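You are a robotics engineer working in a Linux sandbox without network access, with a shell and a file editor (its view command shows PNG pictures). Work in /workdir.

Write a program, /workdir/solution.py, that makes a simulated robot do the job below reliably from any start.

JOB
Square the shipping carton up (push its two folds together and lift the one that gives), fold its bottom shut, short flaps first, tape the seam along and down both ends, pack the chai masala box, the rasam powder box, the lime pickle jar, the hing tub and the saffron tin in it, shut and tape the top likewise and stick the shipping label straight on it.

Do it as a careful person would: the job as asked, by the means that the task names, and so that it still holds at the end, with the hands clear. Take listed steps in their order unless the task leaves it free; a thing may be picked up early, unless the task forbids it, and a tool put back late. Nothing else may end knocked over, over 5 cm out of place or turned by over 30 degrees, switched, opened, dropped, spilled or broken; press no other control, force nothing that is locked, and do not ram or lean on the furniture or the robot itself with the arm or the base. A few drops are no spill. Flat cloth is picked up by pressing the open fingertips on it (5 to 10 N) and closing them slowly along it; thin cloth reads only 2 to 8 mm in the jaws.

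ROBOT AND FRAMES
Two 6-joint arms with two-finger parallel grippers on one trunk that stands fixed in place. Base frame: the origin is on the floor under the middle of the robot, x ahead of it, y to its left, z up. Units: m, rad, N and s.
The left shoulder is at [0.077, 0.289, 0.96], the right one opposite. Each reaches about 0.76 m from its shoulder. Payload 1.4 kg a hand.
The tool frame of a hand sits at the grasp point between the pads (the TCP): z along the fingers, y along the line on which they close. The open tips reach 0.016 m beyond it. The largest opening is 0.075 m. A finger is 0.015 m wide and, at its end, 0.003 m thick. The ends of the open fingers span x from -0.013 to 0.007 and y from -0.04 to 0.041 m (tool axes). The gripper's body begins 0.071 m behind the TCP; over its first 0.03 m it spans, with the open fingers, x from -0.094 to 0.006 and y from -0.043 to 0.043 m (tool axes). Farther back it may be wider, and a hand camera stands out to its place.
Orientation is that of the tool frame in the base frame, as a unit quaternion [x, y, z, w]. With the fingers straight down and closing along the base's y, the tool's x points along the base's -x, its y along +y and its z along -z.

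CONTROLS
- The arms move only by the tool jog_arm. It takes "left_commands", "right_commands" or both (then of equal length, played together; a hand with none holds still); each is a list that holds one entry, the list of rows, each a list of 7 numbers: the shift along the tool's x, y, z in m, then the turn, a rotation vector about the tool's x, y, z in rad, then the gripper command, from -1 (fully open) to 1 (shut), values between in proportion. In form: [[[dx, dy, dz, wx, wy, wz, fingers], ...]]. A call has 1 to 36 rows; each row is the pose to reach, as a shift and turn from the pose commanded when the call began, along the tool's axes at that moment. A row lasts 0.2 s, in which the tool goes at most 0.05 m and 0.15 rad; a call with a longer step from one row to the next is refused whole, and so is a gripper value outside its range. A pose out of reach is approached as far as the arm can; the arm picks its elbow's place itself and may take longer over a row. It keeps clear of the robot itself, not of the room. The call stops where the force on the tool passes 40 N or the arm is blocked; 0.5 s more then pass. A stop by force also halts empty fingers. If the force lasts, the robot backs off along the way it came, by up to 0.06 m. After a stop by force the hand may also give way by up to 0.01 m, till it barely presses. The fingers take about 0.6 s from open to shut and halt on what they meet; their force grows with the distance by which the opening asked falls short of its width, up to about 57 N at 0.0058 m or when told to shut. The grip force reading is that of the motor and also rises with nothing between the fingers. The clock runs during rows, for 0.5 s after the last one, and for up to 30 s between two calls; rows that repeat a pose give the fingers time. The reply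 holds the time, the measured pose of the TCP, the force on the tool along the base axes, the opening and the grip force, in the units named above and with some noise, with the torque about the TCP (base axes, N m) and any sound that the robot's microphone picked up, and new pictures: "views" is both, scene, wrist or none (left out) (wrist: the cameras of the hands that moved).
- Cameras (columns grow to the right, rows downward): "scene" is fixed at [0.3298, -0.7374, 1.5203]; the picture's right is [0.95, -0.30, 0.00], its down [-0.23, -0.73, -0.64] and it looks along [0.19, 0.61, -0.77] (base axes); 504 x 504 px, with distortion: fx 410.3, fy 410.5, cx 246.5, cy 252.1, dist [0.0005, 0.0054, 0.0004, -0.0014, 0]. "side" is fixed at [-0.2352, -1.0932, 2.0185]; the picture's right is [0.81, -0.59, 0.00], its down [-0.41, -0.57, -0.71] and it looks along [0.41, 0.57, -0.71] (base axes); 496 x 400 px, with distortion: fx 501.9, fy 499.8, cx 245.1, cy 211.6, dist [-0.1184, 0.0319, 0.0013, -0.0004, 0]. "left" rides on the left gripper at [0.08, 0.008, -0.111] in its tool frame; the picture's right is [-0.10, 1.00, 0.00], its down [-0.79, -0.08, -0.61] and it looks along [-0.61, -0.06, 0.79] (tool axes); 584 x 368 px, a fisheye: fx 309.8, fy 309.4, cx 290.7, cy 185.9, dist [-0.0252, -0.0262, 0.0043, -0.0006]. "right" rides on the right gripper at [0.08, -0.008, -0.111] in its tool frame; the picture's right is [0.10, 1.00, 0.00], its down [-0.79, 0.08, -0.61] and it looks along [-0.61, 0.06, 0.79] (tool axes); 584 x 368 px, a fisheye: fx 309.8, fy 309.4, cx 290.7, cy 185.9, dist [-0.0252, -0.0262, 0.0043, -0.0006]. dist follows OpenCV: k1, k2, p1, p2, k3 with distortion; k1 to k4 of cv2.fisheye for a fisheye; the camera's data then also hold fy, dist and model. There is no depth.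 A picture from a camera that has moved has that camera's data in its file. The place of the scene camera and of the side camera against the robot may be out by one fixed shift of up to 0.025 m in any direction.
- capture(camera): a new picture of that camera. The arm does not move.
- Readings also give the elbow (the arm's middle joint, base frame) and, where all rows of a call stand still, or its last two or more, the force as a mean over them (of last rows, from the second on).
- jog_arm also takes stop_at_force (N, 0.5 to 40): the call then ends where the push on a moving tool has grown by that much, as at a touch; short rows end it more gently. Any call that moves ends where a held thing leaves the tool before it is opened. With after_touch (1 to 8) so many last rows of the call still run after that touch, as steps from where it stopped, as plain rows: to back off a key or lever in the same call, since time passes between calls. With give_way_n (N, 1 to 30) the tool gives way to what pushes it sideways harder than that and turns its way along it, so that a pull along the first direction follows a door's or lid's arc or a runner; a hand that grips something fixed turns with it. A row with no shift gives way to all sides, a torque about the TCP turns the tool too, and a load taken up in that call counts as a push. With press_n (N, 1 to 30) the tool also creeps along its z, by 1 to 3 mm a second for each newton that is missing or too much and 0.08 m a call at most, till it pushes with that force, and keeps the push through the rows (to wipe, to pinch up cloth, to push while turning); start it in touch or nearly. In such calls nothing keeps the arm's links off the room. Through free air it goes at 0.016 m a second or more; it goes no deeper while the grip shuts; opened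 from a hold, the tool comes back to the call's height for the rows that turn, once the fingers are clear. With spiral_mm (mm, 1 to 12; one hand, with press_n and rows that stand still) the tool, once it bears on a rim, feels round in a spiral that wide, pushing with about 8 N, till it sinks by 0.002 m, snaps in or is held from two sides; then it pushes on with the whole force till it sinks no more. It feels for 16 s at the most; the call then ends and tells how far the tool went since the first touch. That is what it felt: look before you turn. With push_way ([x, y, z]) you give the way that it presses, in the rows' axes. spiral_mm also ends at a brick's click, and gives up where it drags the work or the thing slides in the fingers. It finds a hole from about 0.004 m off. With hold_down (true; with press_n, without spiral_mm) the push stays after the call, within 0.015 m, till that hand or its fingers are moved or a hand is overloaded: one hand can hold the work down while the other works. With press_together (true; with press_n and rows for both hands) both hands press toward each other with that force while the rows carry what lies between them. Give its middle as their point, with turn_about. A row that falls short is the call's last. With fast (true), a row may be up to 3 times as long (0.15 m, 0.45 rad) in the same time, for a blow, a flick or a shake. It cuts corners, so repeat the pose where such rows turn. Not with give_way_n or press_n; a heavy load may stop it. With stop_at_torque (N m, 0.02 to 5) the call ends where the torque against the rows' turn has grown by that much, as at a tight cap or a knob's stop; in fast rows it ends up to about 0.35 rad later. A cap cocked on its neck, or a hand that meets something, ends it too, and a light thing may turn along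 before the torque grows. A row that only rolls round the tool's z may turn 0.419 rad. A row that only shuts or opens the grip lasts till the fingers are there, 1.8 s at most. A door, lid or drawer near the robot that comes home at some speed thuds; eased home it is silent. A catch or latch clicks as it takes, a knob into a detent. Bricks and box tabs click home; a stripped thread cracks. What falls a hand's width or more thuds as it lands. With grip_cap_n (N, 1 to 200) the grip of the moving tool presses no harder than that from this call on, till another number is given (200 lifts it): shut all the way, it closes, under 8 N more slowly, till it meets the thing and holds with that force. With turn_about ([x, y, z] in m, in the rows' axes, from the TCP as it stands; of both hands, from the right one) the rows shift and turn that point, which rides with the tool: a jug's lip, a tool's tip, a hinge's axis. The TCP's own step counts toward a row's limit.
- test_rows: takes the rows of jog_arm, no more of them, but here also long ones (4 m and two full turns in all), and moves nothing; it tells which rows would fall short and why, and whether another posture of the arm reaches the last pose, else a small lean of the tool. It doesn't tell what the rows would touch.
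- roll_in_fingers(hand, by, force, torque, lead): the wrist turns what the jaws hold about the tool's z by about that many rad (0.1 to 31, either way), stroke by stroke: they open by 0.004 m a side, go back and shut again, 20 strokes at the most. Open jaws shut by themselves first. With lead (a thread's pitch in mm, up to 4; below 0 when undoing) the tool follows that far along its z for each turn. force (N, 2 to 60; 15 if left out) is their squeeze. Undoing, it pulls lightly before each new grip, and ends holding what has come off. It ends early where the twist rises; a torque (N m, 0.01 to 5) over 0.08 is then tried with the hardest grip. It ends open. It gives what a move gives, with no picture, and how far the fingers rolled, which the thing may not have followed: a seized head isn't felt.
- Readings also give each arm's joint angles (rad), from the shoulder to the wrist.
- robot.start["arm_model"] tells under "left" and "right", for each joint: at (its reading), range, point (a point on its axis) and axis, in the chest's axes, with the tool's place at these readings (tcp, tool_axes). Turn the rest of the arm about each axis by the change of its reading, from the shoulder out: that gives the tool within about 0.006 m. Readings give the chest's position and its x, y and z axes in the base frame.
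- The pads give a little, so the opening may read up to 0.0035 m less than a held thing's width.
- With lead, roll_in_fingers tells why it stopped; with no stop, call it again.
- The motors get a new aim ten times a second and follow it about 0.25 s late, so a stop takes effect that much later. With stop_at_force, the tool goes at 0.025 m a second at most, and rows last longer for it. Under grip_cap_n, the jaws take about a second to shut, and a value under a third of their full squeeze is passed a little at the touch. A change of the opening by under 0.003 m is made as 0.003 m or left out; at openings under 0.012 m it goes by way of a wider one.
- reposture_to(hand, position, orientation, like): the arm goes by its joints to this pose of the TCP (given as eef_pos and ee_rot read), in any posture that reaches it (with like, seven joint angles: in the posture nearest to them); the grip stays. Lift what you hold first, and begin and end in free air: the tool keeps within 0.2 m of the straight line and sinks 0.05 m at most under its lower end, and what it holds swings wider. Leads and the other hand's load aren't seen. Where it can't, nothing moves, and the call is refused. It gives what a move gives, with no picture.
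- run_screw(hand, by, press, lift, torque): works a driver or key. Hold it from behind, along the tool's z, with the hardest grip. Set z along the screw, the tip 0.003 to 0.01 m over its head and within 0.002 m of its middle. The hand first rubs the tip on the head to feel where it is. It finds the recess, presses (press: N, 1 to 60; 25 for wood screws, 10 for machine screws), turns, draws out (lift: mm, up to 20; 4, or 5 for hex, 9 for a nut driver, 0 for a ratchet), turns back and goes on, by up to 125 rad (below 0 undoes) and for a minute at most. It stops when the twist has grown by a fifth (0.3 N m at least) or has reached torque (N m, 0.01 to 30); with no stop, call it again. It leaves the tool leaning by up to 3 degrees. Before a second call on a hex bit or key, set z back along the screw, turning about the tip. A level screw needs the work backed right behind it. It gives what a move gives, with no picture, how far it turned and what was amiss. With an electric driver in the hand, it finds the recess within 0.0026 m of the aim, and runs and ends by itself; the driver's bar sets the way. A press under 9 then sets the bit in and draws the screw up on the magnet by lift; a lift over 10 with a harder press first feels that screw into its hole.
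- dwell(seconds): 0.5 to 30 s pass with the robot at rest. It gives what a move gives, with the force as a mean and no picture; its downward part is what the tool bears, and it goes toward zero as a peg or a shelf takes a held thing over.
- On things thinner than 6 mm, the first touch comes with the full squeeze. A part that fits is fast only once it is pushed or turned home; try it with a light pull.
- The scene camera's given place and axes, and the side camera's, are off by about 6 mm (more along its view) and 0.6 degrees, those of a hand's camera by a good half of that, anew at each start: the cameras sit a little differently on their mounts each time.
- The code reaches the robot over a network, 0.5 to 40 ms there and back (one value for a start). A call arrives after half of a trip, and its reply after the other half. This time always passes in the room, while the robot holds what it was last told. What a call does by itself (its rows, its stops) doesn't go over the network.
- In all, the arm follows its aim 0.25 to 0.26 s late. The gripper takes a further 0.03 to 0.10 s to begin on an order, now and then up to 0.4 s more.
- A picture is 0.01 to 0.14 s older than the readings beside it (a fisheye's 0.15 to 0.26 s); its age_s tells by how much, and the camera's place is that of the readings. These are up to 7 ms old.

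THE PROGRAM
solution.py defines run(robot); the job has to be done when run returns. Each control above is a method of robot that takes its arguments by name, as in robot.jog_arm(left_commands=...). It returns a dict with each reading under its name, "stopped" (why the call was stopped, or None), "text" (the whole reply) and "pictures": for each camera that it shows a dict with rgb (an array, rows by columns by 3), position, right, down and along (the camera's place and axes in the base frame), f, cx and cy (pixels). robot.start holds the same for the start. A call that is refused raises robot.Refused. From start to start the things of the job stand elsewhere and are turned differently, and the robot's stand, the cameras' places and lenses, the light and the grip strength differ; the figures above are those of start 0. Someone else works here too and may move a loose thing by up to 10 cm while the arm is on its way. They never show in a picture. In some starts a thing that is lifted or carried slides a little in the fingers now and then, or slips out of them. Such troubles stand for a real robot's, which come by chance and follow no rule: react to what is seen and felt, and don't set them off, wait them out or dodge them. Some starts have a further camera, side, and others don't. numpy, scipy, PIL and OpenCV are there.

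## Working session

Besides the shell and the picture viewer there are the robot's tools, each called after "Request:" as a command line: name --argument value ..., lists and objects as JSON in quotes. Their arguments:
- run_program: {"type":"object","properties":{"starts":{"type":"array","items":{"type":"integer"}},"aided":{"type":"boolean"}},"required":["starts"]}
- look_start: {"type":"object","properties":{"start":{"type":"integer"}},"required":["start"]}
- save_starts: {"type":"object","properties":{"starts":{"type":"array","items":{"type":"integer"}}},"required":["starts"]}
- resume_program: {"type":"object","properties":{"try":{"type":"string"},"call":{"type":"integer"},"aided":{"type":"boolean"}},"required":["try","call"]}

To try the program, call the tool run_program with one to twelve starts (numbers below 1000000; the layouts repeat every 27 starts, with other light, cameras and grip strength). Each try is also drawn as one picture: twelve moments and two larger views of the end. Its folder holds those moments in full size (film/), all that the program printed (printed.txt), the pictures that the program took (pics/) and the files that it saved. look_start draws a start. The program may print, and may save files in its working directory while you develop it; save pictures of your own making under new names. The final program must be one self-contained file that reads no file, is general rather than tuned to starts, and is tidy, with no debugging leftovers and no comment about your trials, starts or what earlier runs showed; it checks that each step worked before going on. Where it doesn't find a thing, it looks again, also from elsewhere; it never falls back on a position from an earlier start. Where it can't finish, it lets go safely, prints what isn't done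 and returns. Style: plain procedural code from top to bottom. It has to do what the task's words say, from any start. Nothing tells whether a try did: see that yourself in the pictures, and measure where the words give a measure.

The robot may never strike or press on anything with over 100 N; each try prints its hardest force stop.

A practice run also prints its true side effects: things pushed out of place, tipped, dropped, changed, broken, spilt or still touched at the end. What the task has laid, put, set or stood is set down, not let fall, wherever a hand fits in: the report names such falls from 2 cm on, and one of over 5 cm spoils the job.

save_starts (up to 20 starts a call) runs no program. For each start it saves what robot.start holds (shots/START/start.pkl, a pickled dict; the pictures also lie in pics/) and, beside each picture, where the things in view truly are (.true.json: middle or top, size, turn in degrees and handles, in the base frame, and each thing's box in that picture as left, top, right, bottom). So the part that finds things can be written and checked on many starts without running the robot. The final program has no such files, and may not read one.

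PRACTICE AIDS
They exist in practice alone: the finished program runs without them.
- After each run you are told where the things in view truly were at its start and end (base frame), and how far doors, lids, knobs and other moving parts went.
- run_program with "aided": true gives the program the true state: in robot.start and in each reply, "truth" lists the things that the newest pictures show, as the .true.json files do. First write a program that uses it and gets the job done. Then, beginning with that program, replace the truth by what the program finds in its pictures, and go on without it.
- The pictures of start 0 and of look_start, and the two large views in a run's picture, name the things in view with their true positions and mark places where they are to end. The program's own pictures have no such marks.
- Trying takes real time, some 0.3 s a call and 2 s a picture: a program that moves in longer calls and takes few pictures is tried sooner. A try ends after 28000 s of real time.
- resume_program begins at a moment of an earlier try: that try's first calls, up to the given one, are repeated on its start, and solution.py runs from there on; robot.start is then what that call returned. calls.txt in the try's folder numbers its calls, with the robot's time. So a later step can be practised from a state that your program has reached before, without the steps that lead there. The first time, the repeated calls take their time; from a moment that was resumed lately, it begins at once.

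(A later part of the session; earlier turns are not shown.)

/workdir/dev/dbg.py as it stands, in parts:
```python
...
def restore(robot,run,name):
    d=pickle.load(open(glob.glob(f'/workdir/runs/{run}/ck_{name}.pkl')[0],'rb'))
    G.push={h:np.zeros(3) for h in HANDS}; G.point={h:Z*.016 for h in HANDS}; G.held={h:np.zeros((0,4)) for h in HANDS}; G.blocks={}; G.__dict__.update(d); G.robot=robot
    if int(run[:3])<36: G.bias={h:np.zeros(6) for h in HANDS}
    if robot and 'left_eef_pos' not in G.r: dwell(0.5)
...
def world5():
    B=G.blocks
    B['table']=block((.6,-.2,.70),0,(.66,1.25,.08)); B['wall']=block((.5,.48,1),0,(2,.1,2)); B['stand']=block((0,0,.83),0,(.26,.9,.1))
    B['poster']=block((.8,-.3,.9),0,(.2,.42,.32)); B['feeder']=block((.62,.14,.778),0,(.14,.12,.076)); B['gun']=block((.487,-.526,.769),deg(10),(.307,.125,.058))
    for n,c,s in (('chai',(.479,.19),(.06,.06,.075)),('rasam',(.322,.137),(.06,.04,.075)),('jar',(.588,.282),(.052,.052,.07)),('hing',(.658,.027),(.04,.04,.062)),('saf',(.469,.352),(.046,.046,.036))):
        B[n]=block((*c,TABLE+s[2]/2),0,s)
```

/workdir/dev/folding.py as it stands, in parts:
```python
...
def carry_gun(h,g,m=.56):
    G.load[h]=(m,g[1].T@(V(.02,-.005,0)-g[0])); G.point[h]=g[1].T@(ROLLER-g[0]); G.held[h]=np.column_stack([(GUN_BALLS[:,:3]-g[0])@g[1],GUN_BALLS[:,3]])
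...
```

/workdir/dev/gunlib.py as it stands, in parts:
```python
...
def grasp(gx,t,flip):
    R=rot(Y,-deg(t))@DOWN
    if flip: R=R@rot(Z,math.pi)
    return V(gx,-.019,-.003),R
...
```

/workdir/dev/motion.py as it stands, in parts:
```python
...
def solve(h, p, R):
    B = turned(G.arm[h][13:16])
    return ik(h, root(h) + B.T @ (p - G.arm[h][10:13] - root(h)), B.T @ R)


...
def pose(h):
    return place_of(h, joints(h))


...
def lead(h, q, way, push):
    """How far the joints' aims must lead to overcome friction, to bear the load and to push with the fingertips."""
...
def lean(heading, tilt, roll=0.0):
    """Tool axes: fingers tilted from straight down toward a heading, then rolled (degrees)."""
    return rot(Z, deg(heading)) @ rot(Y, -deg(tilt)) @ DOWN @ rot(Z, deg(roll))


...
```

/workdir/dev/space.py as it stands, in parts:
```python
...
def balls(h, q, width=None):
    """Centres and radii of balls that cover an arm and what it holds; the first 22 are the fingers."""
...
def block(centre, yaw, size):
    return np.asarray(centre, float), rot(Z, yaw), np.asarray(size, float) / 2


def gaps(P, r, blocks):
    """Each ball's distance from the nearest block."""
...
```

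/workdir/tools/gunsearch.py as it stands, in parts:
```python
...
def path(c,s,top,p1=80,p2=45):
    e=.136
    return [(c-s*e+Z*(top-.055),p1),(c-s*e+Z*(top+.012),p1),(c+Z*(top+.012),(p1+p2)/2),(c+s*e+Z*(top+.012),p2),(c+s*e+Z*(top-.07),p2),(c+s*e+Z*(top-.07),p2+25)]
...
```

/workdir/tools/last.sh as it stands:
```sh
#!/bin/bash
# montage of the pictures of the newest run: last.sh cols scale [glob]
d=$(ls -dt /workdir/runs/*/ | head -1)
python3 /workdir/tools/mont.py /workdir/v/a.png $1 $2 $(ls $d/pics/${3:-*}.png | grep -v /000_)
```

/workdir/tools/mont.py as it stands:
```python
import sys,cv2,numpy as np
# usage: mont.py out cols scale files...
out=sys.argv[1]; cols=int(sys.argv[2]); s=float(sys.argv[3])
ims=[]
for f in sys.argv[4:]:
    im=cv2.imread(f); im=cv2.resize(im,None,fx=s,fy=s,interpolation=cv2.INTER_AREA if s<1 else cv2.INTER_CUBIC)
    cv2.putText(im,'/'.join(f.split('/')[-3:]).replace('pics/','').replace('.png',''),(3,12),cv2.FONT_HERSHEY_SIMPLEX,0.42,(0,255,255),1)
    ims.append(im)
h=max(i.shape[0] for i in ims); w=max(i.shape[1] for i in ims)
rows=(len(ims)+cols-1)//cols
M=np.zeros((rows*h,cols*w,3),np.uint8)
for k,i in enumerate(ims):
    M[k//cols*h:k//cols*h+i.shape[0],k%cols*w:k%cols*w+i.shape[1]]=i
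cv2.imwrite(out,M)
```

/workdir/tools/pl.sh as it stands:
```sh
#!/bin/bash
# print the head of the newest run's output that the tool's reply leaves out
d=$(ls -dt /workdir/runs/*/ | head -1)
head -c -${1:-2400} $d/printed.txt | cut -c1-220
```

Request:
resume_program --try "050_start5" --call 122 --aided true

```text
start 5: the program ran to its end; ended at 335 s after 18 calls; force stops 0; side effects: order gun is still touched; picture: runs/054_start5/film.png
truly, at the start (base frame, m): shipping carton middle [0.478, -0.105, 0.742], turned -90.0 degrees; chai masala box middle [0.479, 0.19, 0.777], turned -68.0 degrees; shipping carton inside top [0.433, -0.105, 0.828], turned -90.0 degrees; rasam powder box middle [0.333, 0.112, 0.777], turned 81.0 degrees; lime pickle jar middle [0.588, 0.282, 0.775], turned -138.0 degrees; hing tub middle [0.658, 0.027, 0.771], turned -71.0 degrees; saffron tin middle [0.469, 0.352, 0.758], turned 96.0 degrees; shipping label middle [0.603, 0.14, 0.815], turned -90.0 degrees; shipping carton left bottom flap middle [0.388, -0.07, 0.749], turned to 0.0 degrees (shut 90.0, open 0.0); shipping carton front bottom flap middle [0.384, -0.105, 0.742], turned to 0.0 degrees (shut 90.0, open 0.0); shipping carton left wall middle [0.478, -0.07, 0.749], turned to 2.0 degrees (shut 90.0, open 0.0); shipping carton back bottom flap middle [0.384, -0.275, 0.752], turned to 0.0 degrees (shut 90.0, open 0.0); shipping carton right bottom flap middle [0.388, -0.31, 0.745], turned to -0.0 degrees (shut 90.0, open 0.0); shipping carton back wall middle [0.478, -0.275, 0.752], turned to 178.0 degrees (shut 90.0, open 0.0); label feeder middle [0.629, 0.14, 0.777], turned -90.0 degrees; shipping carton left top flap middle [0.568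, -0.07, 0.749], turned to 0.0 degrees (shut 90.0, open 0.0)
truly, at the end (base frame, m): shipping carton middle [0.38, -0.246, 0.876], turned -84.0 degrees; chai masala box middle [0.479, 0.19, 0.777], turned -68.0 degrees; shipping carton inside top [0.466, -0.237, 0.921], turned -84.0 degrees; rasam powder box middle [0.322, 0.137, 0.777], turned 82.0 degrees; lime pickle jar middle [0.588, 0.282, 0.775], turned -138.0 degrees; hing tub middle [0.658, 0.027, 0.771], turned -71.0 degrees; saffron tin middle [0.469, 0.352, 0.758], turned 96.0 degrees; shipping label middle [0.603, 0.14, 0.815], turned -90.0 degrees; red tape gun middle [0.45, -0.223, 1.175], turned -85.0 degrees; shipping carton front bottom flap middle [0.423, -0.242, 0.927], turned to 90.2 degrees (shut 90.0, open 0.0); shipping carton left bottom flap middle [0.458, -0.159, 0.923], turned to 89.9 degrees (shut 90.0, open 0.0); shipping carton back bottom flap middle [0.51, -0.232, 0.927], turned to 90.1 degrees (shut 90.0, open 0.0); shipping carton right bottom flap middle [0.474, -0.315, 0.923], turned to 89.9 degrees (shut 90.0, open 0.0); shipping carton left wall middle [0.454, -0.116, 0.876], turned to 90.2 degrees (shut 90.0, open 0.0); shipping carton back wall middle [0.553, -0.228, 0.876], turned to 89.8 degrees (shut 90.0, open 0.0); shipping carton right wall middle [0.479, -0.358, 0.876], turned to 90.2 degrees (shut 90.0, open 0.0)
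truly, parts that move: shipping carton left bottom flap turns from 90 (shut) to 0 (open) degrees: 0 at the start, 0 to 90 on the way, 89.9 at the end; shipping carton front bottom flap turns from 90 (shut) to 0 (open) degrees: 0 at the start, 0 to 90.3 on the way, 90.2 at the end; shipping carton left wall turns from 90 (shut) to 0 (open) degrees: 2 at the start, 2 to 90.2 on the way, 90.2 at the end; shipping carton back bottom flap turns from 90 (shut) to 0 (open) degrees: 0 at the start, 0 to 90.3 on the way, 90.1 at the end; shipping carton right bottom flap turns from 90 (shut) to 0 (open) degrees: -0 at the start, -0 to 90 on the way, 89.9 at the end; shipping carton back wall turns from 90 (shut) to 0 (open) degrees: 178 at the start, 89.8 to 178 on the way, 89.8 at the end; shipping carton left top flap turns from 90 (shut) to 0 (open) degrees: 0 at the start, 0 to 0 on the way, -0 at the end; shipping carton front top flap turns from 90 (shut) to 0 (open) degrees: -0.2 at the start, -0.2 to -0.2 on the way, -0.2 at the end
, 0.876] yaw -86.0 tilt 90
[127 298s]  r p [ 0.46  -0.253  1.149] err [-2. 27. 19.] rot [ 8.3 -3.   2.4] F [-4.0, 0.2, -9.1] w 0.0219 58.6
   roller [ 0.011 -0.078  0.031]
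   note 128 ['heard: rip, rip']
[128 302s] corner back B=90 back wall=90 front B=90 left B=90 left T=-0 left wall=90 right B=90 carton:[0.362, -0.139, 0.876] yaw -86.0 tilt 90
[128 302s]  r p [ 0.448 -0.168  1.14 ] err [-6.  0.  4.] rot [ 1.1 -0.2  0.6] F [-2.4, -3.1, -2.6] w 0.0219 59.0
   roller [-0.005 -0.016  0.018]
== ckpt half call 128
[129 305s] left off back B=90 back wall=90 front B=90 left B=90 left T=-0 left wall=90 right B=90 carton:[0.362, -0.139, 0.876] yaw -86.0 tilt 90
[129 305s]  l p [0.43  0.066 0.95 ] err [-6.  8. -7.] rot [3.1 1.7 0.9] F [5.9, -1.4, 1.0] w 0.0751 0.1
   note 130 ['heard: rip']
[130 309s] pushed back B=90 back wall=90 front B=90 front T=-0 left B=90 left T=-0 left wall=90 carton:[0.375, -0.199, 0.876] yaw -84.0 tilt 90
[130 309s]  l p [ 0.44  -0.051  0.883] err [ -4.  20. -18.] rot [3.9 2.6 1.9] F [-6.4, 7.5, 1.2] w 0.0751 0.1
[ 0.461  -0.1895  0.927 ] 0.10659036605323868 0.0034906585039887086
== ckpt moved call 134
   note 135 ['heard: snap, rip, rip, rip']
[135 321s] top back B=90 back wall=90 front B=90 left B=90 left T=-0 left wall=90 right B=90 carton:[0.375, -0.199, 0.876] yaw -84.0 tilt 90
[135 321s]  r p [0.44  0.046 1.101] err [1. 4. 7.] rot [ 2.5 -1.1  0.9] F [-2.4, -9.3, -4.9] w 0.0219 58.9
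   roller [0.007 0.121 0.016]
   !! reach right 0 -0.034 [1.07 1.03 0.24 1.36 2.76 0.09] [0.4371 0.0624 1.0875]
   !! reach right 1 -0.073 [1.08 1.06 0.24 1.36 2.77 0.12] [0.4359 0.0733 1.0755]
[136 326s] down back B=90 back wall=90 front B=90 left B=90 left T=-0 left wall=90 carton:[0.377, -0.226, 0.876] yaw -85.0 tilt 90
[136 326s]  r p [0.439 0.043 1.031] err [-1.  6. 11.] rot [ 2.2 -1.8  1. ] F [1.3, 10.5, -2.3] w 0.0219 58.6
   roller [ 0.008  0.111 -0.049]
[138 331s] cut back B=90 back wall=90 front B=90 left B=90 left T=-0 left wall=90 right B=90 carton:[0.38, -0.246, 0.876] yaw -84.0 tilt 90
[138 331s]  r p [ 0.449 -0.043  1.075] err [ 0.  4. 14.] rot [ 2.  -2.4  0.6] F [2.5, 6.2, -1.9] w 0.0219 59.0
   roller [ 0.01   0.099 -0.042]
   note 139 ['heard: snap']
[139 335s] away back B=90 back wall=90 front B=90 left B=90 left wall=90 right B=90 right wall=90 carton:[0.38, -0.246, 0.876] yaw -84.0 tilt 90
[139 335s]  r p [ 0.453 -0.194  1.235] err [-11.  -7.  12.] rot [ 0.8 -1.3 -0.2] F [0.5, 0.7, -7.4] w 0.0219 59.3
   roller [-0.007 -0.004  0.112]
```

```bash
cd /workdir; tools/pl.sh ; tools/last.sh 5 0.6
```

```text
   note 127 ['heard: rip']
[127 298s] up back B=87 back wall=90 front B=90 left B=90 left T=-0 left wall=90 right B=90 carton:[0.363, -0.139, 0.876] yaw -86.0 tilt 90
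[127 298s]  r p [ 0.46  -0.253  1.149] err [-2. 27. 19.] rot [ 8.3 -3.   
```

View /workdir/v/a.png

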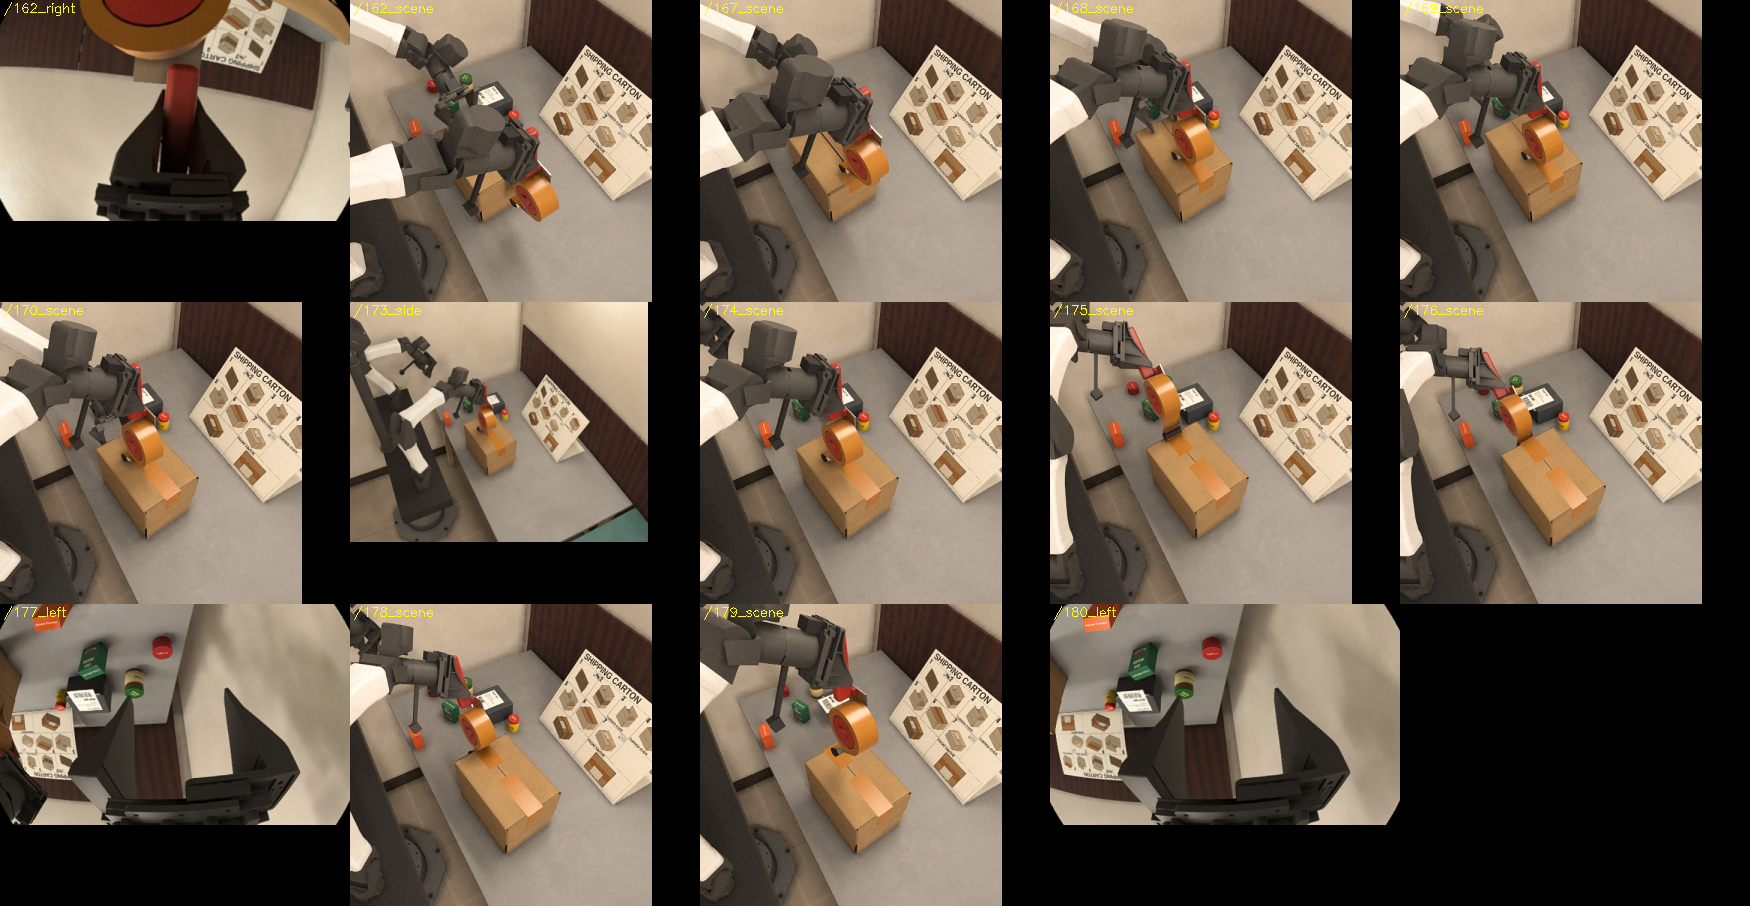

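```bash
cd /workdir; python3 - <<'E'
import cv2,numpy as np
ims=[]
for n in ('168','174','175','179'):
    im=cv2.imread(f'runs/054_start5/pics/{n}_scene.png')[190:420,140:360]
    ims.append(cv2.resize(im,None,fx=2.2,fy=2.2,interpolation=cv2.INTER_CUBIC))
cv2.imwrite('v/a.png',np.hstack(ims))
E
```

```text
(no output)
```

View /workdir/v/a.png

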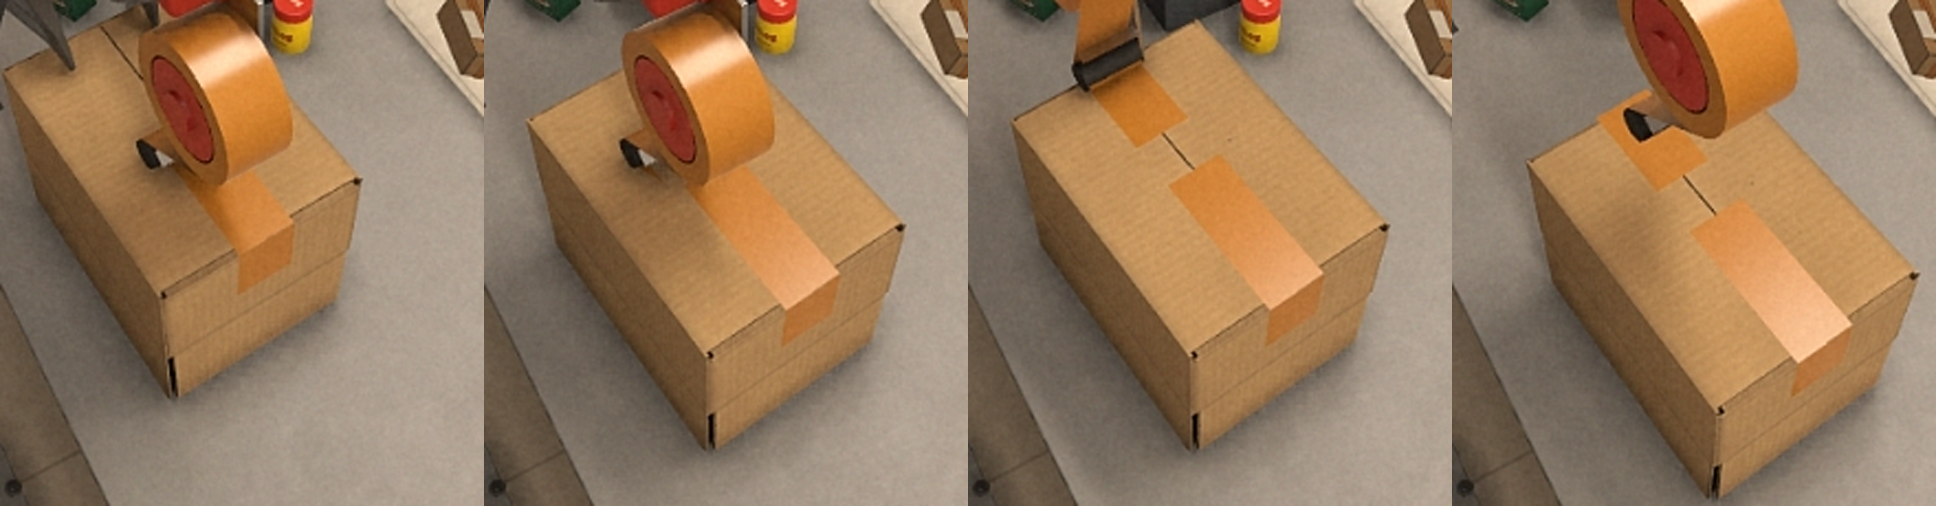

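```bash
cd /workdir
cat > solution.py <<'E'
import sys; sys.path.insert(0, '/workdir/dev')
from folding import *
import builtins
def run(robot):
    restore(robot,'054_start5','half'); h='right'; g=G.g; c,psi=G.box; A=rot(Z,psi); s=A@Y
    def at(u,z,ps,F=(0,0),v=0): return (*on(gun(c+A@V(v,u,z),s,ps),g),1.0,s*F[0]+Z*F[1])
    def step(L,tag,st=.008,**kw):
        pr=builtins.print; builtins.print=lambda *a,**k:None
        go({h:L},step=st,turn=.08,**kw); builtins.print=pr
        p,R=pose(h); r=A.T@(p+R@G.point[h]-c); t=[l for l in G.r['text'].split('\n') if 'heard' in l]
        print(tag,(r*1000).round(0),round(G.r[h+'_force'][2]),*t); return 'snap' in G.r['text']
    def restart(u=-.09,F=7):
        step([at(u+.05,.07,85),at(u,.05,85)],'lift',.02,views='scene')
        step([at(u,.014,85),at(u,.014,85,(0,-F)),at(u,.014,85,(0,-F)),at(u+.03,.014,85,(1,-F))],'restart')
    for ps in (78,70,62,55):
        if step([at(-.02,.014,ps,(1,-7))],f'psi{ps}'): break
    restart()
    for ps in (95,105,115,125,135,145):
        if step([at(-.06,.014,ps,(1,-7))],f'psi{ps}'): break
    restart()
    for v in (.01,.02,.03,.04):
        if step([at(-.06+v/2,.014,85,(1,-7),v)],f'v{v}'): break
    restart()
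    for z in (.014,.022,.03,.038,.046,.06,.08):
        if step([at(-.06,z,85)],f'z{z}'): break
    restart(-.11)
    for i,F in enumerate((5,4,3,2,1,0)):
        if step([at(-.08+i*.018,.014,85,(1,-F)),at(-.062+i*.018,.014,85,(1,-F))],f'F{F}',views='scene'): break
    step([at(0,.08,85)],'end',.02,views='scene')
E
cat > tools/s1.py <<'E'
import sys,pickle; sys.path.insert(0,'/workdir/dev')
from folding import *
restore(None,'049_start5','shut'); world5()
for k in list(G.blocks):
    if k not in('table','wall','stand'): G.blocks.pop(k)
G.grip['right']=.4; G.grip['left']=1
PATH=((-.16,-.055,85),(-.134,-.055,85),(-.134,.01,85),(-.06,.014,75),(0,.014,65),(.06,.014,55),(.12,.014,42),(.134,0,40),(.134,-.06,40),(.134,-.06,60),(.17,-.03,65))
res=[]
for gx,t in ((-.052,30),(-.052,45),(-.052,15)):
  g=grasp(gx,t,1); carry_gun('right',g)
  for sd in (120,135,150,165,180,195):
    A=rot(Z,deg(sd-90)); s=A@Y; best=None
    for cx in (.42,.46,.5):
      for cy in (-.22,-.18,-.14,-.1,-.06):
        sc=[]
        for top in (.927,.843):
            c=V(cx,cy,top)
            S=[solve('right',*on(gun(c+A@V(0,u,z),s,ps),g)) for u,z,ps in PATH]
            m=min(x[1] for x in S)
            if m<.05: sc.append((-1,m)); break
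            B=[balls('right',q) for q,_ in S]; mate=(np.vstack([b[0] for b in B]),np.concatenate([b[1] for b in B]))
            bl=(-1,)
            for u in (-.06,0,.06):
              for hd in (-110,-90,-70,-50,-30):
                for a in (45,60,75):
                  for roll in (0,):
                    p,R=tip(c+A@V(.058,u,.002),lean(hd,a,roll)); q,ml=solve('left',p,R)
                    if ml<.15: continue
                    P,r=balls('left',q); gap=(np.linalg.norm(P[22:,None]-mate[0],axis=2)-r[22:,None]-mate[1]).min()
                    low=gaps(P[22:],r[22:],[block(c-Z*.09,deg(sd-90),(.17,.24,.18)),*G.blocks.values()]).min()
                    if low>.01: bl=max(bl,(round(gap,3),round(ml,2),u,hd,a))
            sc.append((bl[0],round(m,2),bl))
        k=min(min(x[0]*8,x[1]) for x in sc)
        if best is None or k>best[0]: best=(round(k,2),cx,cy,sc)
    print(gx,t,sd,best)
E
python3 tools/s1.py | sed 's/np.float64//g'
```

```text
-0.052 30 120 ((0.26), 0.42, -0.22, [((0.035), (0.43), ((0.035), (0.31), 0.06, -110, 75)), ((0.033), (0.43), ((0.033), (0.31), 0.06, -110, 75))])
-0.052 30 135 ((0.56), 0.46, -0.18, [((0.072), (0.62), ((0.072), (0.26), 0.06, -110, 75)), ((0.072), (0.56), ((0.072), (0.26), 0.06, -110, 75))])
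-0.052 30 150 ((0.63), 0.42, -0.06, [((0.085), (0.63), ((0.085), (0.23), 0.06, -110, 75)), ((0.085), (0.63), ((0.085), (0.23), 0.06, -110, 75))])
-0.052 30 165 (-8, 0.42, -0.22, [(-1, -0.4057199948507728)])
-0.052 30 180 (-8, 0.42, -0.22, [(-1, (-1.0413724332926397))])
-0.052 30 195 (-8, 0.42, -0.22, [(-1, -1.194262322596763)])
-0.052 45 120 ((0.1), 0.42, -0.22, [((0.013), (0.32), ((0.013), (0.31), 0.06, -110, 75)), ((0.02), (0.45), ((0.02), (0.31), 0.06, -110, 75))])
-0.052 45 135 ((0.3), 0.42, -0.1, [((0.037), (0.33), ((0.037), (0.23), 0, -110, 75)), ((0.05), (0.48), ((0.05), (0.23), 0.06, -110, 75))])
-0.052 45 150 (-8, 0.42, -0.22, [(-1, -0.27412325278270533)])
-0.052 45 165 (-8, 0.42, -0.22, [(-1, -0.6083886160378427)])
-0.052 45 180 (-8, 0.42, -0.22, [(-1, (-1.016771660895502))])
-0.052 45 195 (-8, 0.42, -0.22, [(-1, -1.156275342103894)])
-0.052 15 120 ((0.26), 0.42, -0.22, [((0.035), (0.53), ((0.035), (0.31), 0.06, -110, 75)), ((0.033), (0.39), ((0.033), (0.31), 0.06, -110, 75))])
-0.052 15 135 ((0.43), 0.46, -0.14, [((0.054), (0.62), ((0.054), (0.23), 0.06, -110, 75)), ((0.06), (0.43), ((0.06), (0.23), 0.06, -110, 75))])
-0.052 15 150 ((0.44), 0.5, -0.06, [((0.066), (0.59), ((0.066), (0.36), 0, -90, 75)), ((0.066), (0.44), ((0.066), (0.36), 0, -90, 75))])
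-0.052 15 165 ((0.06), 0.46, -0.06, [((0.088), (0.27), ((0.088), (0.23), 0.06, -110, 75)), ((0.088), (0.06), ((0.088), (0.23), 0.06, -110, 75))])
-0.052 15 180 (-8, 0.42, -0.22, [(-1, (-1.0371715163408575))])
-0.052 15 195 (-8, 0.42, -0.22, [(-1, (-1.2870052568469357))])
```

Request:
resume_program --try "054_start5" --call 128 --aided true

```text
start 5: the program ran to its end; ended at 357 s after 36 calls; force stops 0; side effects: order carton front bottom is still touched; order gun is still touched; picture: runs/055_start5/film.png
truly, at the start (base frame, m): shipping carton middle [0.478, -0.105, 0.742], turned -90.0 degrees; chai masala box middle [0.479, 0.19, 0.777], turned -68.0 degrees; shipping carton inside top [0.433, -0.105, 0.828], turned -90.0 degrees; rasam powder box middle [0.333, 0.112, 0.777], turned 81.0 degrees; lime pickle jar middle [0.588, 0.282, 0.775], turned -138.0 degrees; hing tub middle [0.658, 0.027, 0.771], turned -71.0 degrees; saffron tin middle [0.469, 0.352, 0.758], turned 96.0 degrees; shipping label middle [0.603, 0.14, 0.815], turned -90.0 degrees; shipping carton left bottom flap middle [0.388, -0.07, 0.749], turned to 0.0 degrees (shut 90.0, open 0.0); shipping carton front bottom flap middle [0.384, -0.105, 0.742], turned to 0.0 degrees (shut 90.0, open 0.0); shipping carton left wall middle [0.478, -0.07, 0.749], turned to 2.0 degrees (shut 90.0, open 0.0); shipping carton back bottom flap middle [0.384, -0.275, 0.752], turned to 0.0 degrees (shut 90.0, open 0.0); shipping carton right bottom flap middle [0.388, -0.31, 0.745], turned to -0.0 degrees (shut 90.0, open 0.0); shipping carton back wall middle [0.478, -0.275, 0.752], turned to 178.0 degrees (shut 90.0, open 0.0); label feeder middle [0.629, 0.14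, 0.777], turned -90.0 degrees; shipping carton left top flap middle [0.568, -0.07, 0.749], turned to 0.0 degrees (shut 90.0, open 0.0)
truly, at the end (base frame, m): shipping carton middle [0.363, -0.139, 0.876], turned -86.0 degrees; chai masala box middle [0.479, 0.19, 0.777], turned -68.0 degrees; shipping carton inside top [0.449, -0.132, 0.921], turned -86.0 degrees; rasam powder box middle [0.322, 0.137, 0.777], turned 82.0 degrees; lime pickle jar middle [0.588, 0.282, 0.775], turned -138.0 degrees; hing tub middle [0.658, 0.027, 0.771], turned -71.0 degrees; saffron tin middle [0.469, 0.352, 0.758], turned 96.0 degrees; shipping label middle [0.603, 0.14, 0.815], turned -90.0 degrees; shipping carton left bottom flap middle [0.444, -0.053, 0.923], turned to 90.0 degrees (shut 90.0, open 0.0); shipping carton left wall middle [0.44, -0.01, 0.876], turned to 90.1 degrees (shut 90.0, open 0.0); red tape gun middle [0.444, -0.174, 1.161], turned -93.0 degrees; shipping carton front bottom flap middle [0.406, -0.135, 0.927], turned to 90.3 degrees (shut 90.0, open 0.0); shipping carton back bottom flap middle [0.493, -0.128, 0.927], turned to 90.0 degrees (shut 90.0, open 0.0); shipping carton back wall middle [0.536, -0.125, 0.876], turned to 89.9 degrees (shut 90.0, open 0.0); shipping carton left top flap middle [0.44, -0.01, 0.786], turned to -0.0 degrees (shut 90.0, open 0.0); shipping carton right bottom flap middle [0.455, -0.21, 0.923], turned to 90.0 degrees (shut 90.0, open 0.0)
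truly, parts that move: shipping carton left bottom flap turns from 90 (shut) to 0 (open) degrees: 0 at the start, 0 to 90 on the way, 90 at the end; shipping carton front bottom flap turns from 90 (shut) to 0 (open) degrees: 0 at the start, 0 to 90.3 on the way, 90.3 at the end; shipping carton left wall turns from 90 (shut) to 0 (open) degrees: 2 at the start, 2 to 90.2 on the way, 90.1 at the end; shipping carton back bottom flap turns from 90 (shut) to 0 (open) degrees: 0 at the start, 0 to 90.3 on the way, 90 at the end; shipping carton right bottom flap turns from 90 (shut) to 0 (open) degrees: -0 at the start, -0 to 90 on the way, 90 at the end; shipping carton back wall turns from 90 (shut) to 0 (open) degrees: 178 at the start, 89.8 to 178 on the way, 89.9 at the end; shipping carton left top flap turns from 90 (shut) to 0 (open) degrees: 0 at the start, 0 to 0 on the way, -0 at the end
psi78 [ -4. -10.  18.] -3 heard: rip
psi70 [-2. -7. 18.] -2
psi62 [ 3. -3. 17.] -2
psi55 [ 4. -0. 16.] -2
lift [ -3. -89.  56.] 0 heard: snap
restart [ -4. -55.  18.] -2 heard: rip
psi95 [ -4. -54.  17.] 6
psi105 [ -7. -55.  17.] 3
psi115 [ -7. -55.  17.] 5
psi125 [ -5. -56.  16.] 4
psi135 [ -4. -57.  16.] 4
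psi145 [  3. -61.  18.] 5 heard: snap
lift [ -3. -90.  57.] 0 heard: rip
restart [ -7. -59.  18.] -2
v0.01 [  1. -49.  18.] -2
v0.02 [ 11. -42.  17.] 1
v0.03 [ 21. -35.  17.] -2 heard: rip
v0.04 [ 30. -31.  17.] -1
lift [ -4. -90.  54.] 0
restart [ -5. -57.  18.] -2
z0.014 [ -3. -59.  19.] -8
z0.022 [ -3. -59.  30.] -8
z0.03 [ -3. -59.  38.] -8
z0.038 [ -3. -59.  44.] -9
z0.046 [ -3. -59.  54.] -9
z0.06 [ -2. -58.  70.] -9
z0.08 [ -3. -58.  89.] -10
lift [  -1. -109.   59.] 1 heard: snap
restart [ -5. -76.  18.] -1
F5 [ -7. -55.  18.] -4
F4 [ -5. -36.  19.] -4
F3 [ -5. -17.  19.] -6
F2 [-5.  3. 19.] -8
F1 [-5. 23. 20.] -10
F0 [-1. 43. 24.] -10
end [ 3.  2. 95.] -9
```

```bash
cd /workdir; cat > tools/crop.py <<'E'
import cv2,numpy as np,sys,glob,os
# crop.py x0 y0 x1 y1 scale cols [glob] : crops of the newest run's scene pictures
x0,y0,x1,y1=map(int,sys.argv[1:5]); s=float(sys.argv[5]); cols=int(sys.argv[6])
d=max(glob.glob('/workdir/runs/*/'),key=os.path.getmtime) if not os.environ.get('RUN') else glob.glob('/workdir/runs/'+os.environ['RUN']+'*/')[0]
fs=sorted(f for g in (sys.argv[7:] or ['*_scene']) for f in glob.glob(d+'pics/'+g+'.png') if '/000_' not in f)
ims=[]
for f in fs:
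    im=cv2.resize(cv2.imread(f)[y0:y1,x0:x1],None,fx=s,fy=s,interpolation=cv2.INTER_CUBIC); cv2.putText(im,os.path.basename(f)[:3],(2,14),0,.5,(0,255,255),1); ims.append(im)
while len(ims)%cols: ims.append(ims[0]*0)
cv2.imwrite('/workdir/v/a.png',np.vstack([np.hstack(ims[i:i+cols]) for i in range(0,len(ims),cols)]))
E
python3 tools/crop.py 130 190 330 390 1.5 6
```

```text
(no output)
```

View /workdir/v/a.png

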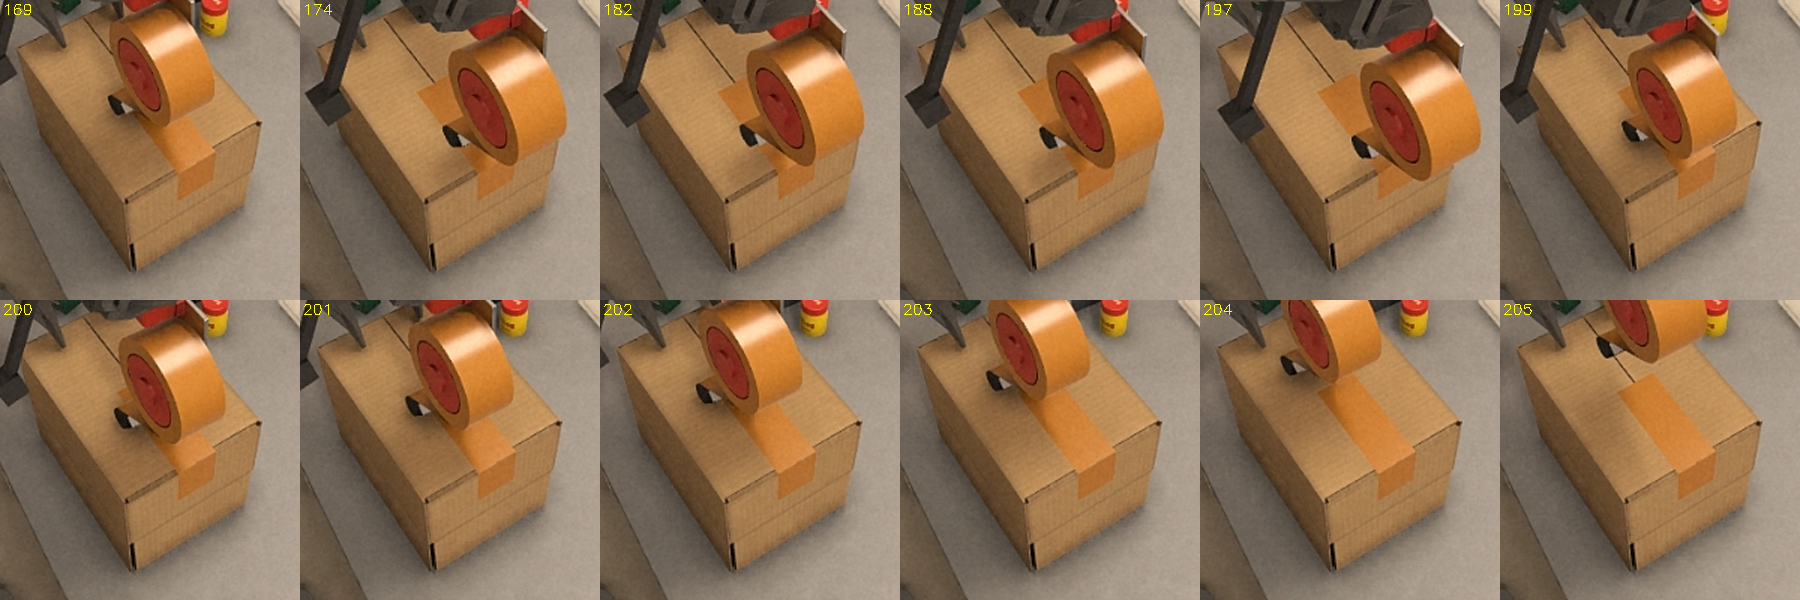

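```bash
cd /workdir
cat > tools/s1.py <<'E'
import sys,pickle; sys.path.insert(0,'/workdir/dev')
from folding import *
restore(None,'049_start5','shut'); world5()
for k in list(G.blocks):
    if k not in('table','wall','stand'): G.blocks.pop(k)
G.grip['right']=.4; G.grip['left']=1
def leadof(h,q,F):
    l=lead(h,q,np.zeros(6),F); return np.abs(l).max(), np.linalg.norm(fk(h,q+l)[0]-fk(h,q)[0])
PATH=((.09,.014,55),(.12,.014,42),(.134,0,40),(.134,-.06,40),(.134,-.06,60),(.17,-.03,65))
for gx,t in ((-.052,30),):
  g=grasp(gx,t,1); carry_gun('right',g,.33)
  for sd in (110,120,135,150):
    A=rot(Z,deg(sd-90)); s=A@Y
    for cx,cy in ((.42,-.18),(.46,-.18),(.44,-.14),(.42,-.1),(.46,-.1),(.5,-.11),(.46,-.06)):
        out=[]
        for top in (.927,.843):
            c=V(cx,cy,top)
            S=[solve('right',*on(gun(c+A@V(0,u,z),s,ps),g)) for u,z,ps in PATH]
            m=min(x[1] for x in S)
            if m<.05: out.append(None); break
            q1,m1=solve('right',*on(gun(c+A@V(0,-.134,-.055),s,85),g))
            B=[balls('right',q) for q,_ in S]; mate=(np.vstack([b[0] for b in B]),np.concatenate([b[1] for b in B]))
            bl=(-1,)
            for u,v in ((0,.02),(.04,.02),(.04,.04),(.08,.045)):
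              for hd in range(-130,-29,20):
                for a in (25,35,45,55,65,75):
                  for roll in (0,-90,90,180):
                    p,R=tip(c+A@V(v,u,.002),lean(hd,a,roll)); q,ml=solve('left',p,R)
                    if ml<.15: continue
                    lj,lc=leadof('left',q,-Z*12)
                    if lj>.18 or lc>.1: continue
                    P,r=balls('left',q); gap=(np.linalg.norm(P[:,None]-mate[0],axis=2)-r[:,None]-mate[1]).min()
                    low=gaps(P[22:],r[22:],[block(c-Z*.09,deg(sd-90),(.17,.24,.18)),*G.blocks.values()]).min()
                    if low>.01: bl=max(bl,(round(gap,3),round(ml,2),u,v,hd,a,roll,round(lj,2)))
            out.append((round(min(m,m1),2),'lead',round(leadof('right',q1,s*7)[0],2),round(leadof('right',S[3][0],-s*7)[0],2),bl))
        print(sd,cx,cy,*out)
E
python3 tools/s1.py | sed 's/np.float64//g' | tr -d '()'
```

```text
110 0.42 -0.18 0.36, 'lead', 0.18, 0.18, -0.017, 0.5, 0.08, 0.045, -90, 75, -90, 0.12 0.36, 'lead', 0.18, 0.18, -0.017, 0.26, 0.08, 0.045, -110, 75, 0, 0.17
110 0.46 -0.18 0.41, 'lead', 0.18, 0.18, -0.025, 0.47, 0.08, 0.045, -90, 75, -90, 0.11 0.41, 'lead', 0.18, 0.18, -0.023, 0.47, 0.08, 0.045, -90, 75, -90, 0.11
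110 0.44 -0.14 0.37, 'lead', 0.18, 0.18, -0.037, 0.42, 0.08, 0.045, -90, 75, -90, 0.12 0.37, 'lead', 0.18, 0.18, -0.033, 0.41, 0.08, 0.045, -110, 65, 0, 0.17
110 0.42 -0.1 None
110 0.46 -0.1 None
110 0.5 -0.11 0.23, 'lead', 0.18, 0.18, -0.045, 0.36, 0.04, 0.02, -30, 25, 90, 0.11 0.43, 'lead', 0.18, 0.18, -0.052, 1.03, 0.04, 0.02, -70, 45, -90, 0.13
110 0.46 -0.06 None
120 0.42 -0.18 0.41, 'lead', 0.18, 0.18, 0.013, 0.27, 0.08, 0.045, -110, 75, 0, 0.16 0.41, 'lead', 0.18, 0.18, 0.013, 0.27, 0.08, 0.045, -110, 75, 0, 0.16
120 0.46 -0.18 0.49, 'lead', 0.18, 0.18, 0.011, 0.25, 0.08, 0.045, -110, 75, 0, 0.17 0.48, 'lead', 0.18, 0.18, 0.011, 0.25, 0.08, 0.045, -110, 75, 0, 0.17
120 0.44 -0.14 0.43, 'lead', 0.18, 0.18, -0.002, 0.43, 0.08, 0.045, -90, 75, -90, 0.12 0.43, 'lead', 0.18, 0.18, 0.006, 0.41, 0.08, 0.045, -110, 65, 0, 0.17
120 0.42 -0.1 0.39, 'lead', 0.18, 0.18, -0.007, 0.37, 0.08, 0.045, -90, 75, -90, 0.14 0.39, 'lead', 0.18, 0.18, 0.008, 0.4, 0.08, 0.045, -110, 65, 0, 0.17
120 0.46 -0.1 0.45, 'lead', 0.18, 0.18, -0.016, 0.35, 0.08, 0.045, -90, 75, -90, 0.14 0.45, 'lead', 0.18, 0.18, -0.005, 0.35, 0.08, 0.045, -90, 75, -90, 0.14
120 0.5 -0.11 0.51, 'lead', 0.18, 0.18, -0.016, 0.35, 0.08, 0.045, -90, 75, -90, 0.15 0.51, 'lead', 0.18, 0.18, -0.013, 0.49, 0.08, 0.045, -90, 65, -90, 0.17
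120 0.46 -0.06 0.43, 'lead', 0.18, 0.18, -0.03, 0.3, 0.08, 0.045, -90, 75, -90, 0.17 0.43, 'lead', 0.18, 0.18, -0.01, 0.45, 0.08, 0.045, -90, 65, -90, 0.18
135 0.42 -0.18 0.51, 'lead', 0.17, 0.18, 0.049, 0.22, 0, 0.02, -110, 75, -90, 0.16 0.51, 'lead', 0.17, 0.18, 0.049, 0.31, 0, 0.02, -110, 75, -90, 0.16
135 0.46 -0.18 0.62, 'lead', 0.17, 0.18, 0.038, 0.28, 0.04, 0.04, -110, 75, 0, 0.16 0.56, 'lead', 0.17, 0.18, 0.038, 0.28, 0.04, 0.04, -110, 75, 0, 0.16
135 0.44 -0.14 0.55, 'lead', 0.17, 0.18, 0.038, 0.26, 0.04, 0.04, -110, 75, 0, 0.17 0.55, 'lead', 0.17, 0.18, 0.038, 0.26, 0.04, 0.04, -110, 75, 0, 0.17
135 0.42 -0.1 0.5, 'lead', 0.18, 0.18, 0.036, 0.3, 0.04, 0.04, -110, 55, -90, 0.18 0.49, 'lead', 0.18, 0.18, 0.036, 0.58, 0.04, 0.04, -110, 55, -90, 0.18
135 0.46 -0.1 0.58, 'lead', 0.18, 0.18, 0.028, 0.45, 0.04, 0.04, -90, 75, 0, 0.15 0.58, 'lead', 0.18, 0.18, 0.029, 0.45, 0.04, 0.04, -90, 75, 0, 0.15
135 0.5 -0.11 0.68, 'lead', 0.18, 0.17, 0.025, 0.44, 0.04, 0.04, -90, 75, 0, 0.15 0.68, 'lead', 0.18, 0.17, 0.029, 0.44, 0.04, 0.04, -90, 75, 0, 0.15
135 0.46 -0.06 0.57, 'lead', 0.18, 0.18, 0.014, 0.39, 0.04, 0.04, -90, 75, 0, 0.13 0.57, 'lead', 0.18, 0.18, 0.027, 0.39, 0.04, 0.04, -90, 75, 0, 0.13
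150 0.42 -0.18 0.48, 'lead', 0.2, 0.18, 0.07, 0.31, 0, 0.02, -110, 75, -90, 0.16 0.22, 'lead', 0.2, 0.18, 0.07, 0.31, 0, 0.02, -110, 75, -90, 0.16
150 0.46 -0.18 0.45, 'lead', 0.2, 0.17, 0.056, 0.31, 0, 0.02, -110, 75, 0, 0.14 0.2, 'lead', 0.2, 0.17, 0.056, 0.31, 0, 0.02, -110, 75, 0, 0.14
150 0.44 -0.14 0.56, 'lead', 0.18, 0.17, 0.056, 0.28, 0, 0.02, -110, 75, 0, 0.15 0.34, 'lead', 0.18, 0.17, 0.056, 0.28, 0, 0.02, -110, 75, 0, 0.15
150 0.42 -0.1 0.63, 'lead', 0.17, 0.18, 0.056, 0.26, 0, 0.02, -110, 75, 0, 0.17 0.5, 'lead', 0.17, 0.18, 0.062, 0.46, 0, 0.02, -110, 55, -90, 0.18
150 0.46 -0.1 0.68, 'lead', 0.17, 0.17, 0.056, 0.24, 0, 0.02, -110, 75, 0, 0.18 0.49, 'lead', 0.17, 0.17, 0.056, 0.24, 0, 0.02, -110, 75, 0, 0.18
150 0.5 -0.11 0.41, 'lead', 0.17, 0.16, 0.038, 0.45, 0, 0.02, -90, 75, -90, 0.12 0.46, 'lead', 0.17, 0.16, 0.038, 0.45, 0, 0.02, -90, 75, -90, 0.12
150 0.46 -0.06 0.74, 'lead', 0.17, 0.17, 0.038, 0.4, 0, 0.02, -90, 75, -90, 0.13 0.65, 'lead', 0.17, 0.17, 0.038, 0.4, 0.04, 0.04, -110, 65, 0, 0.17
```

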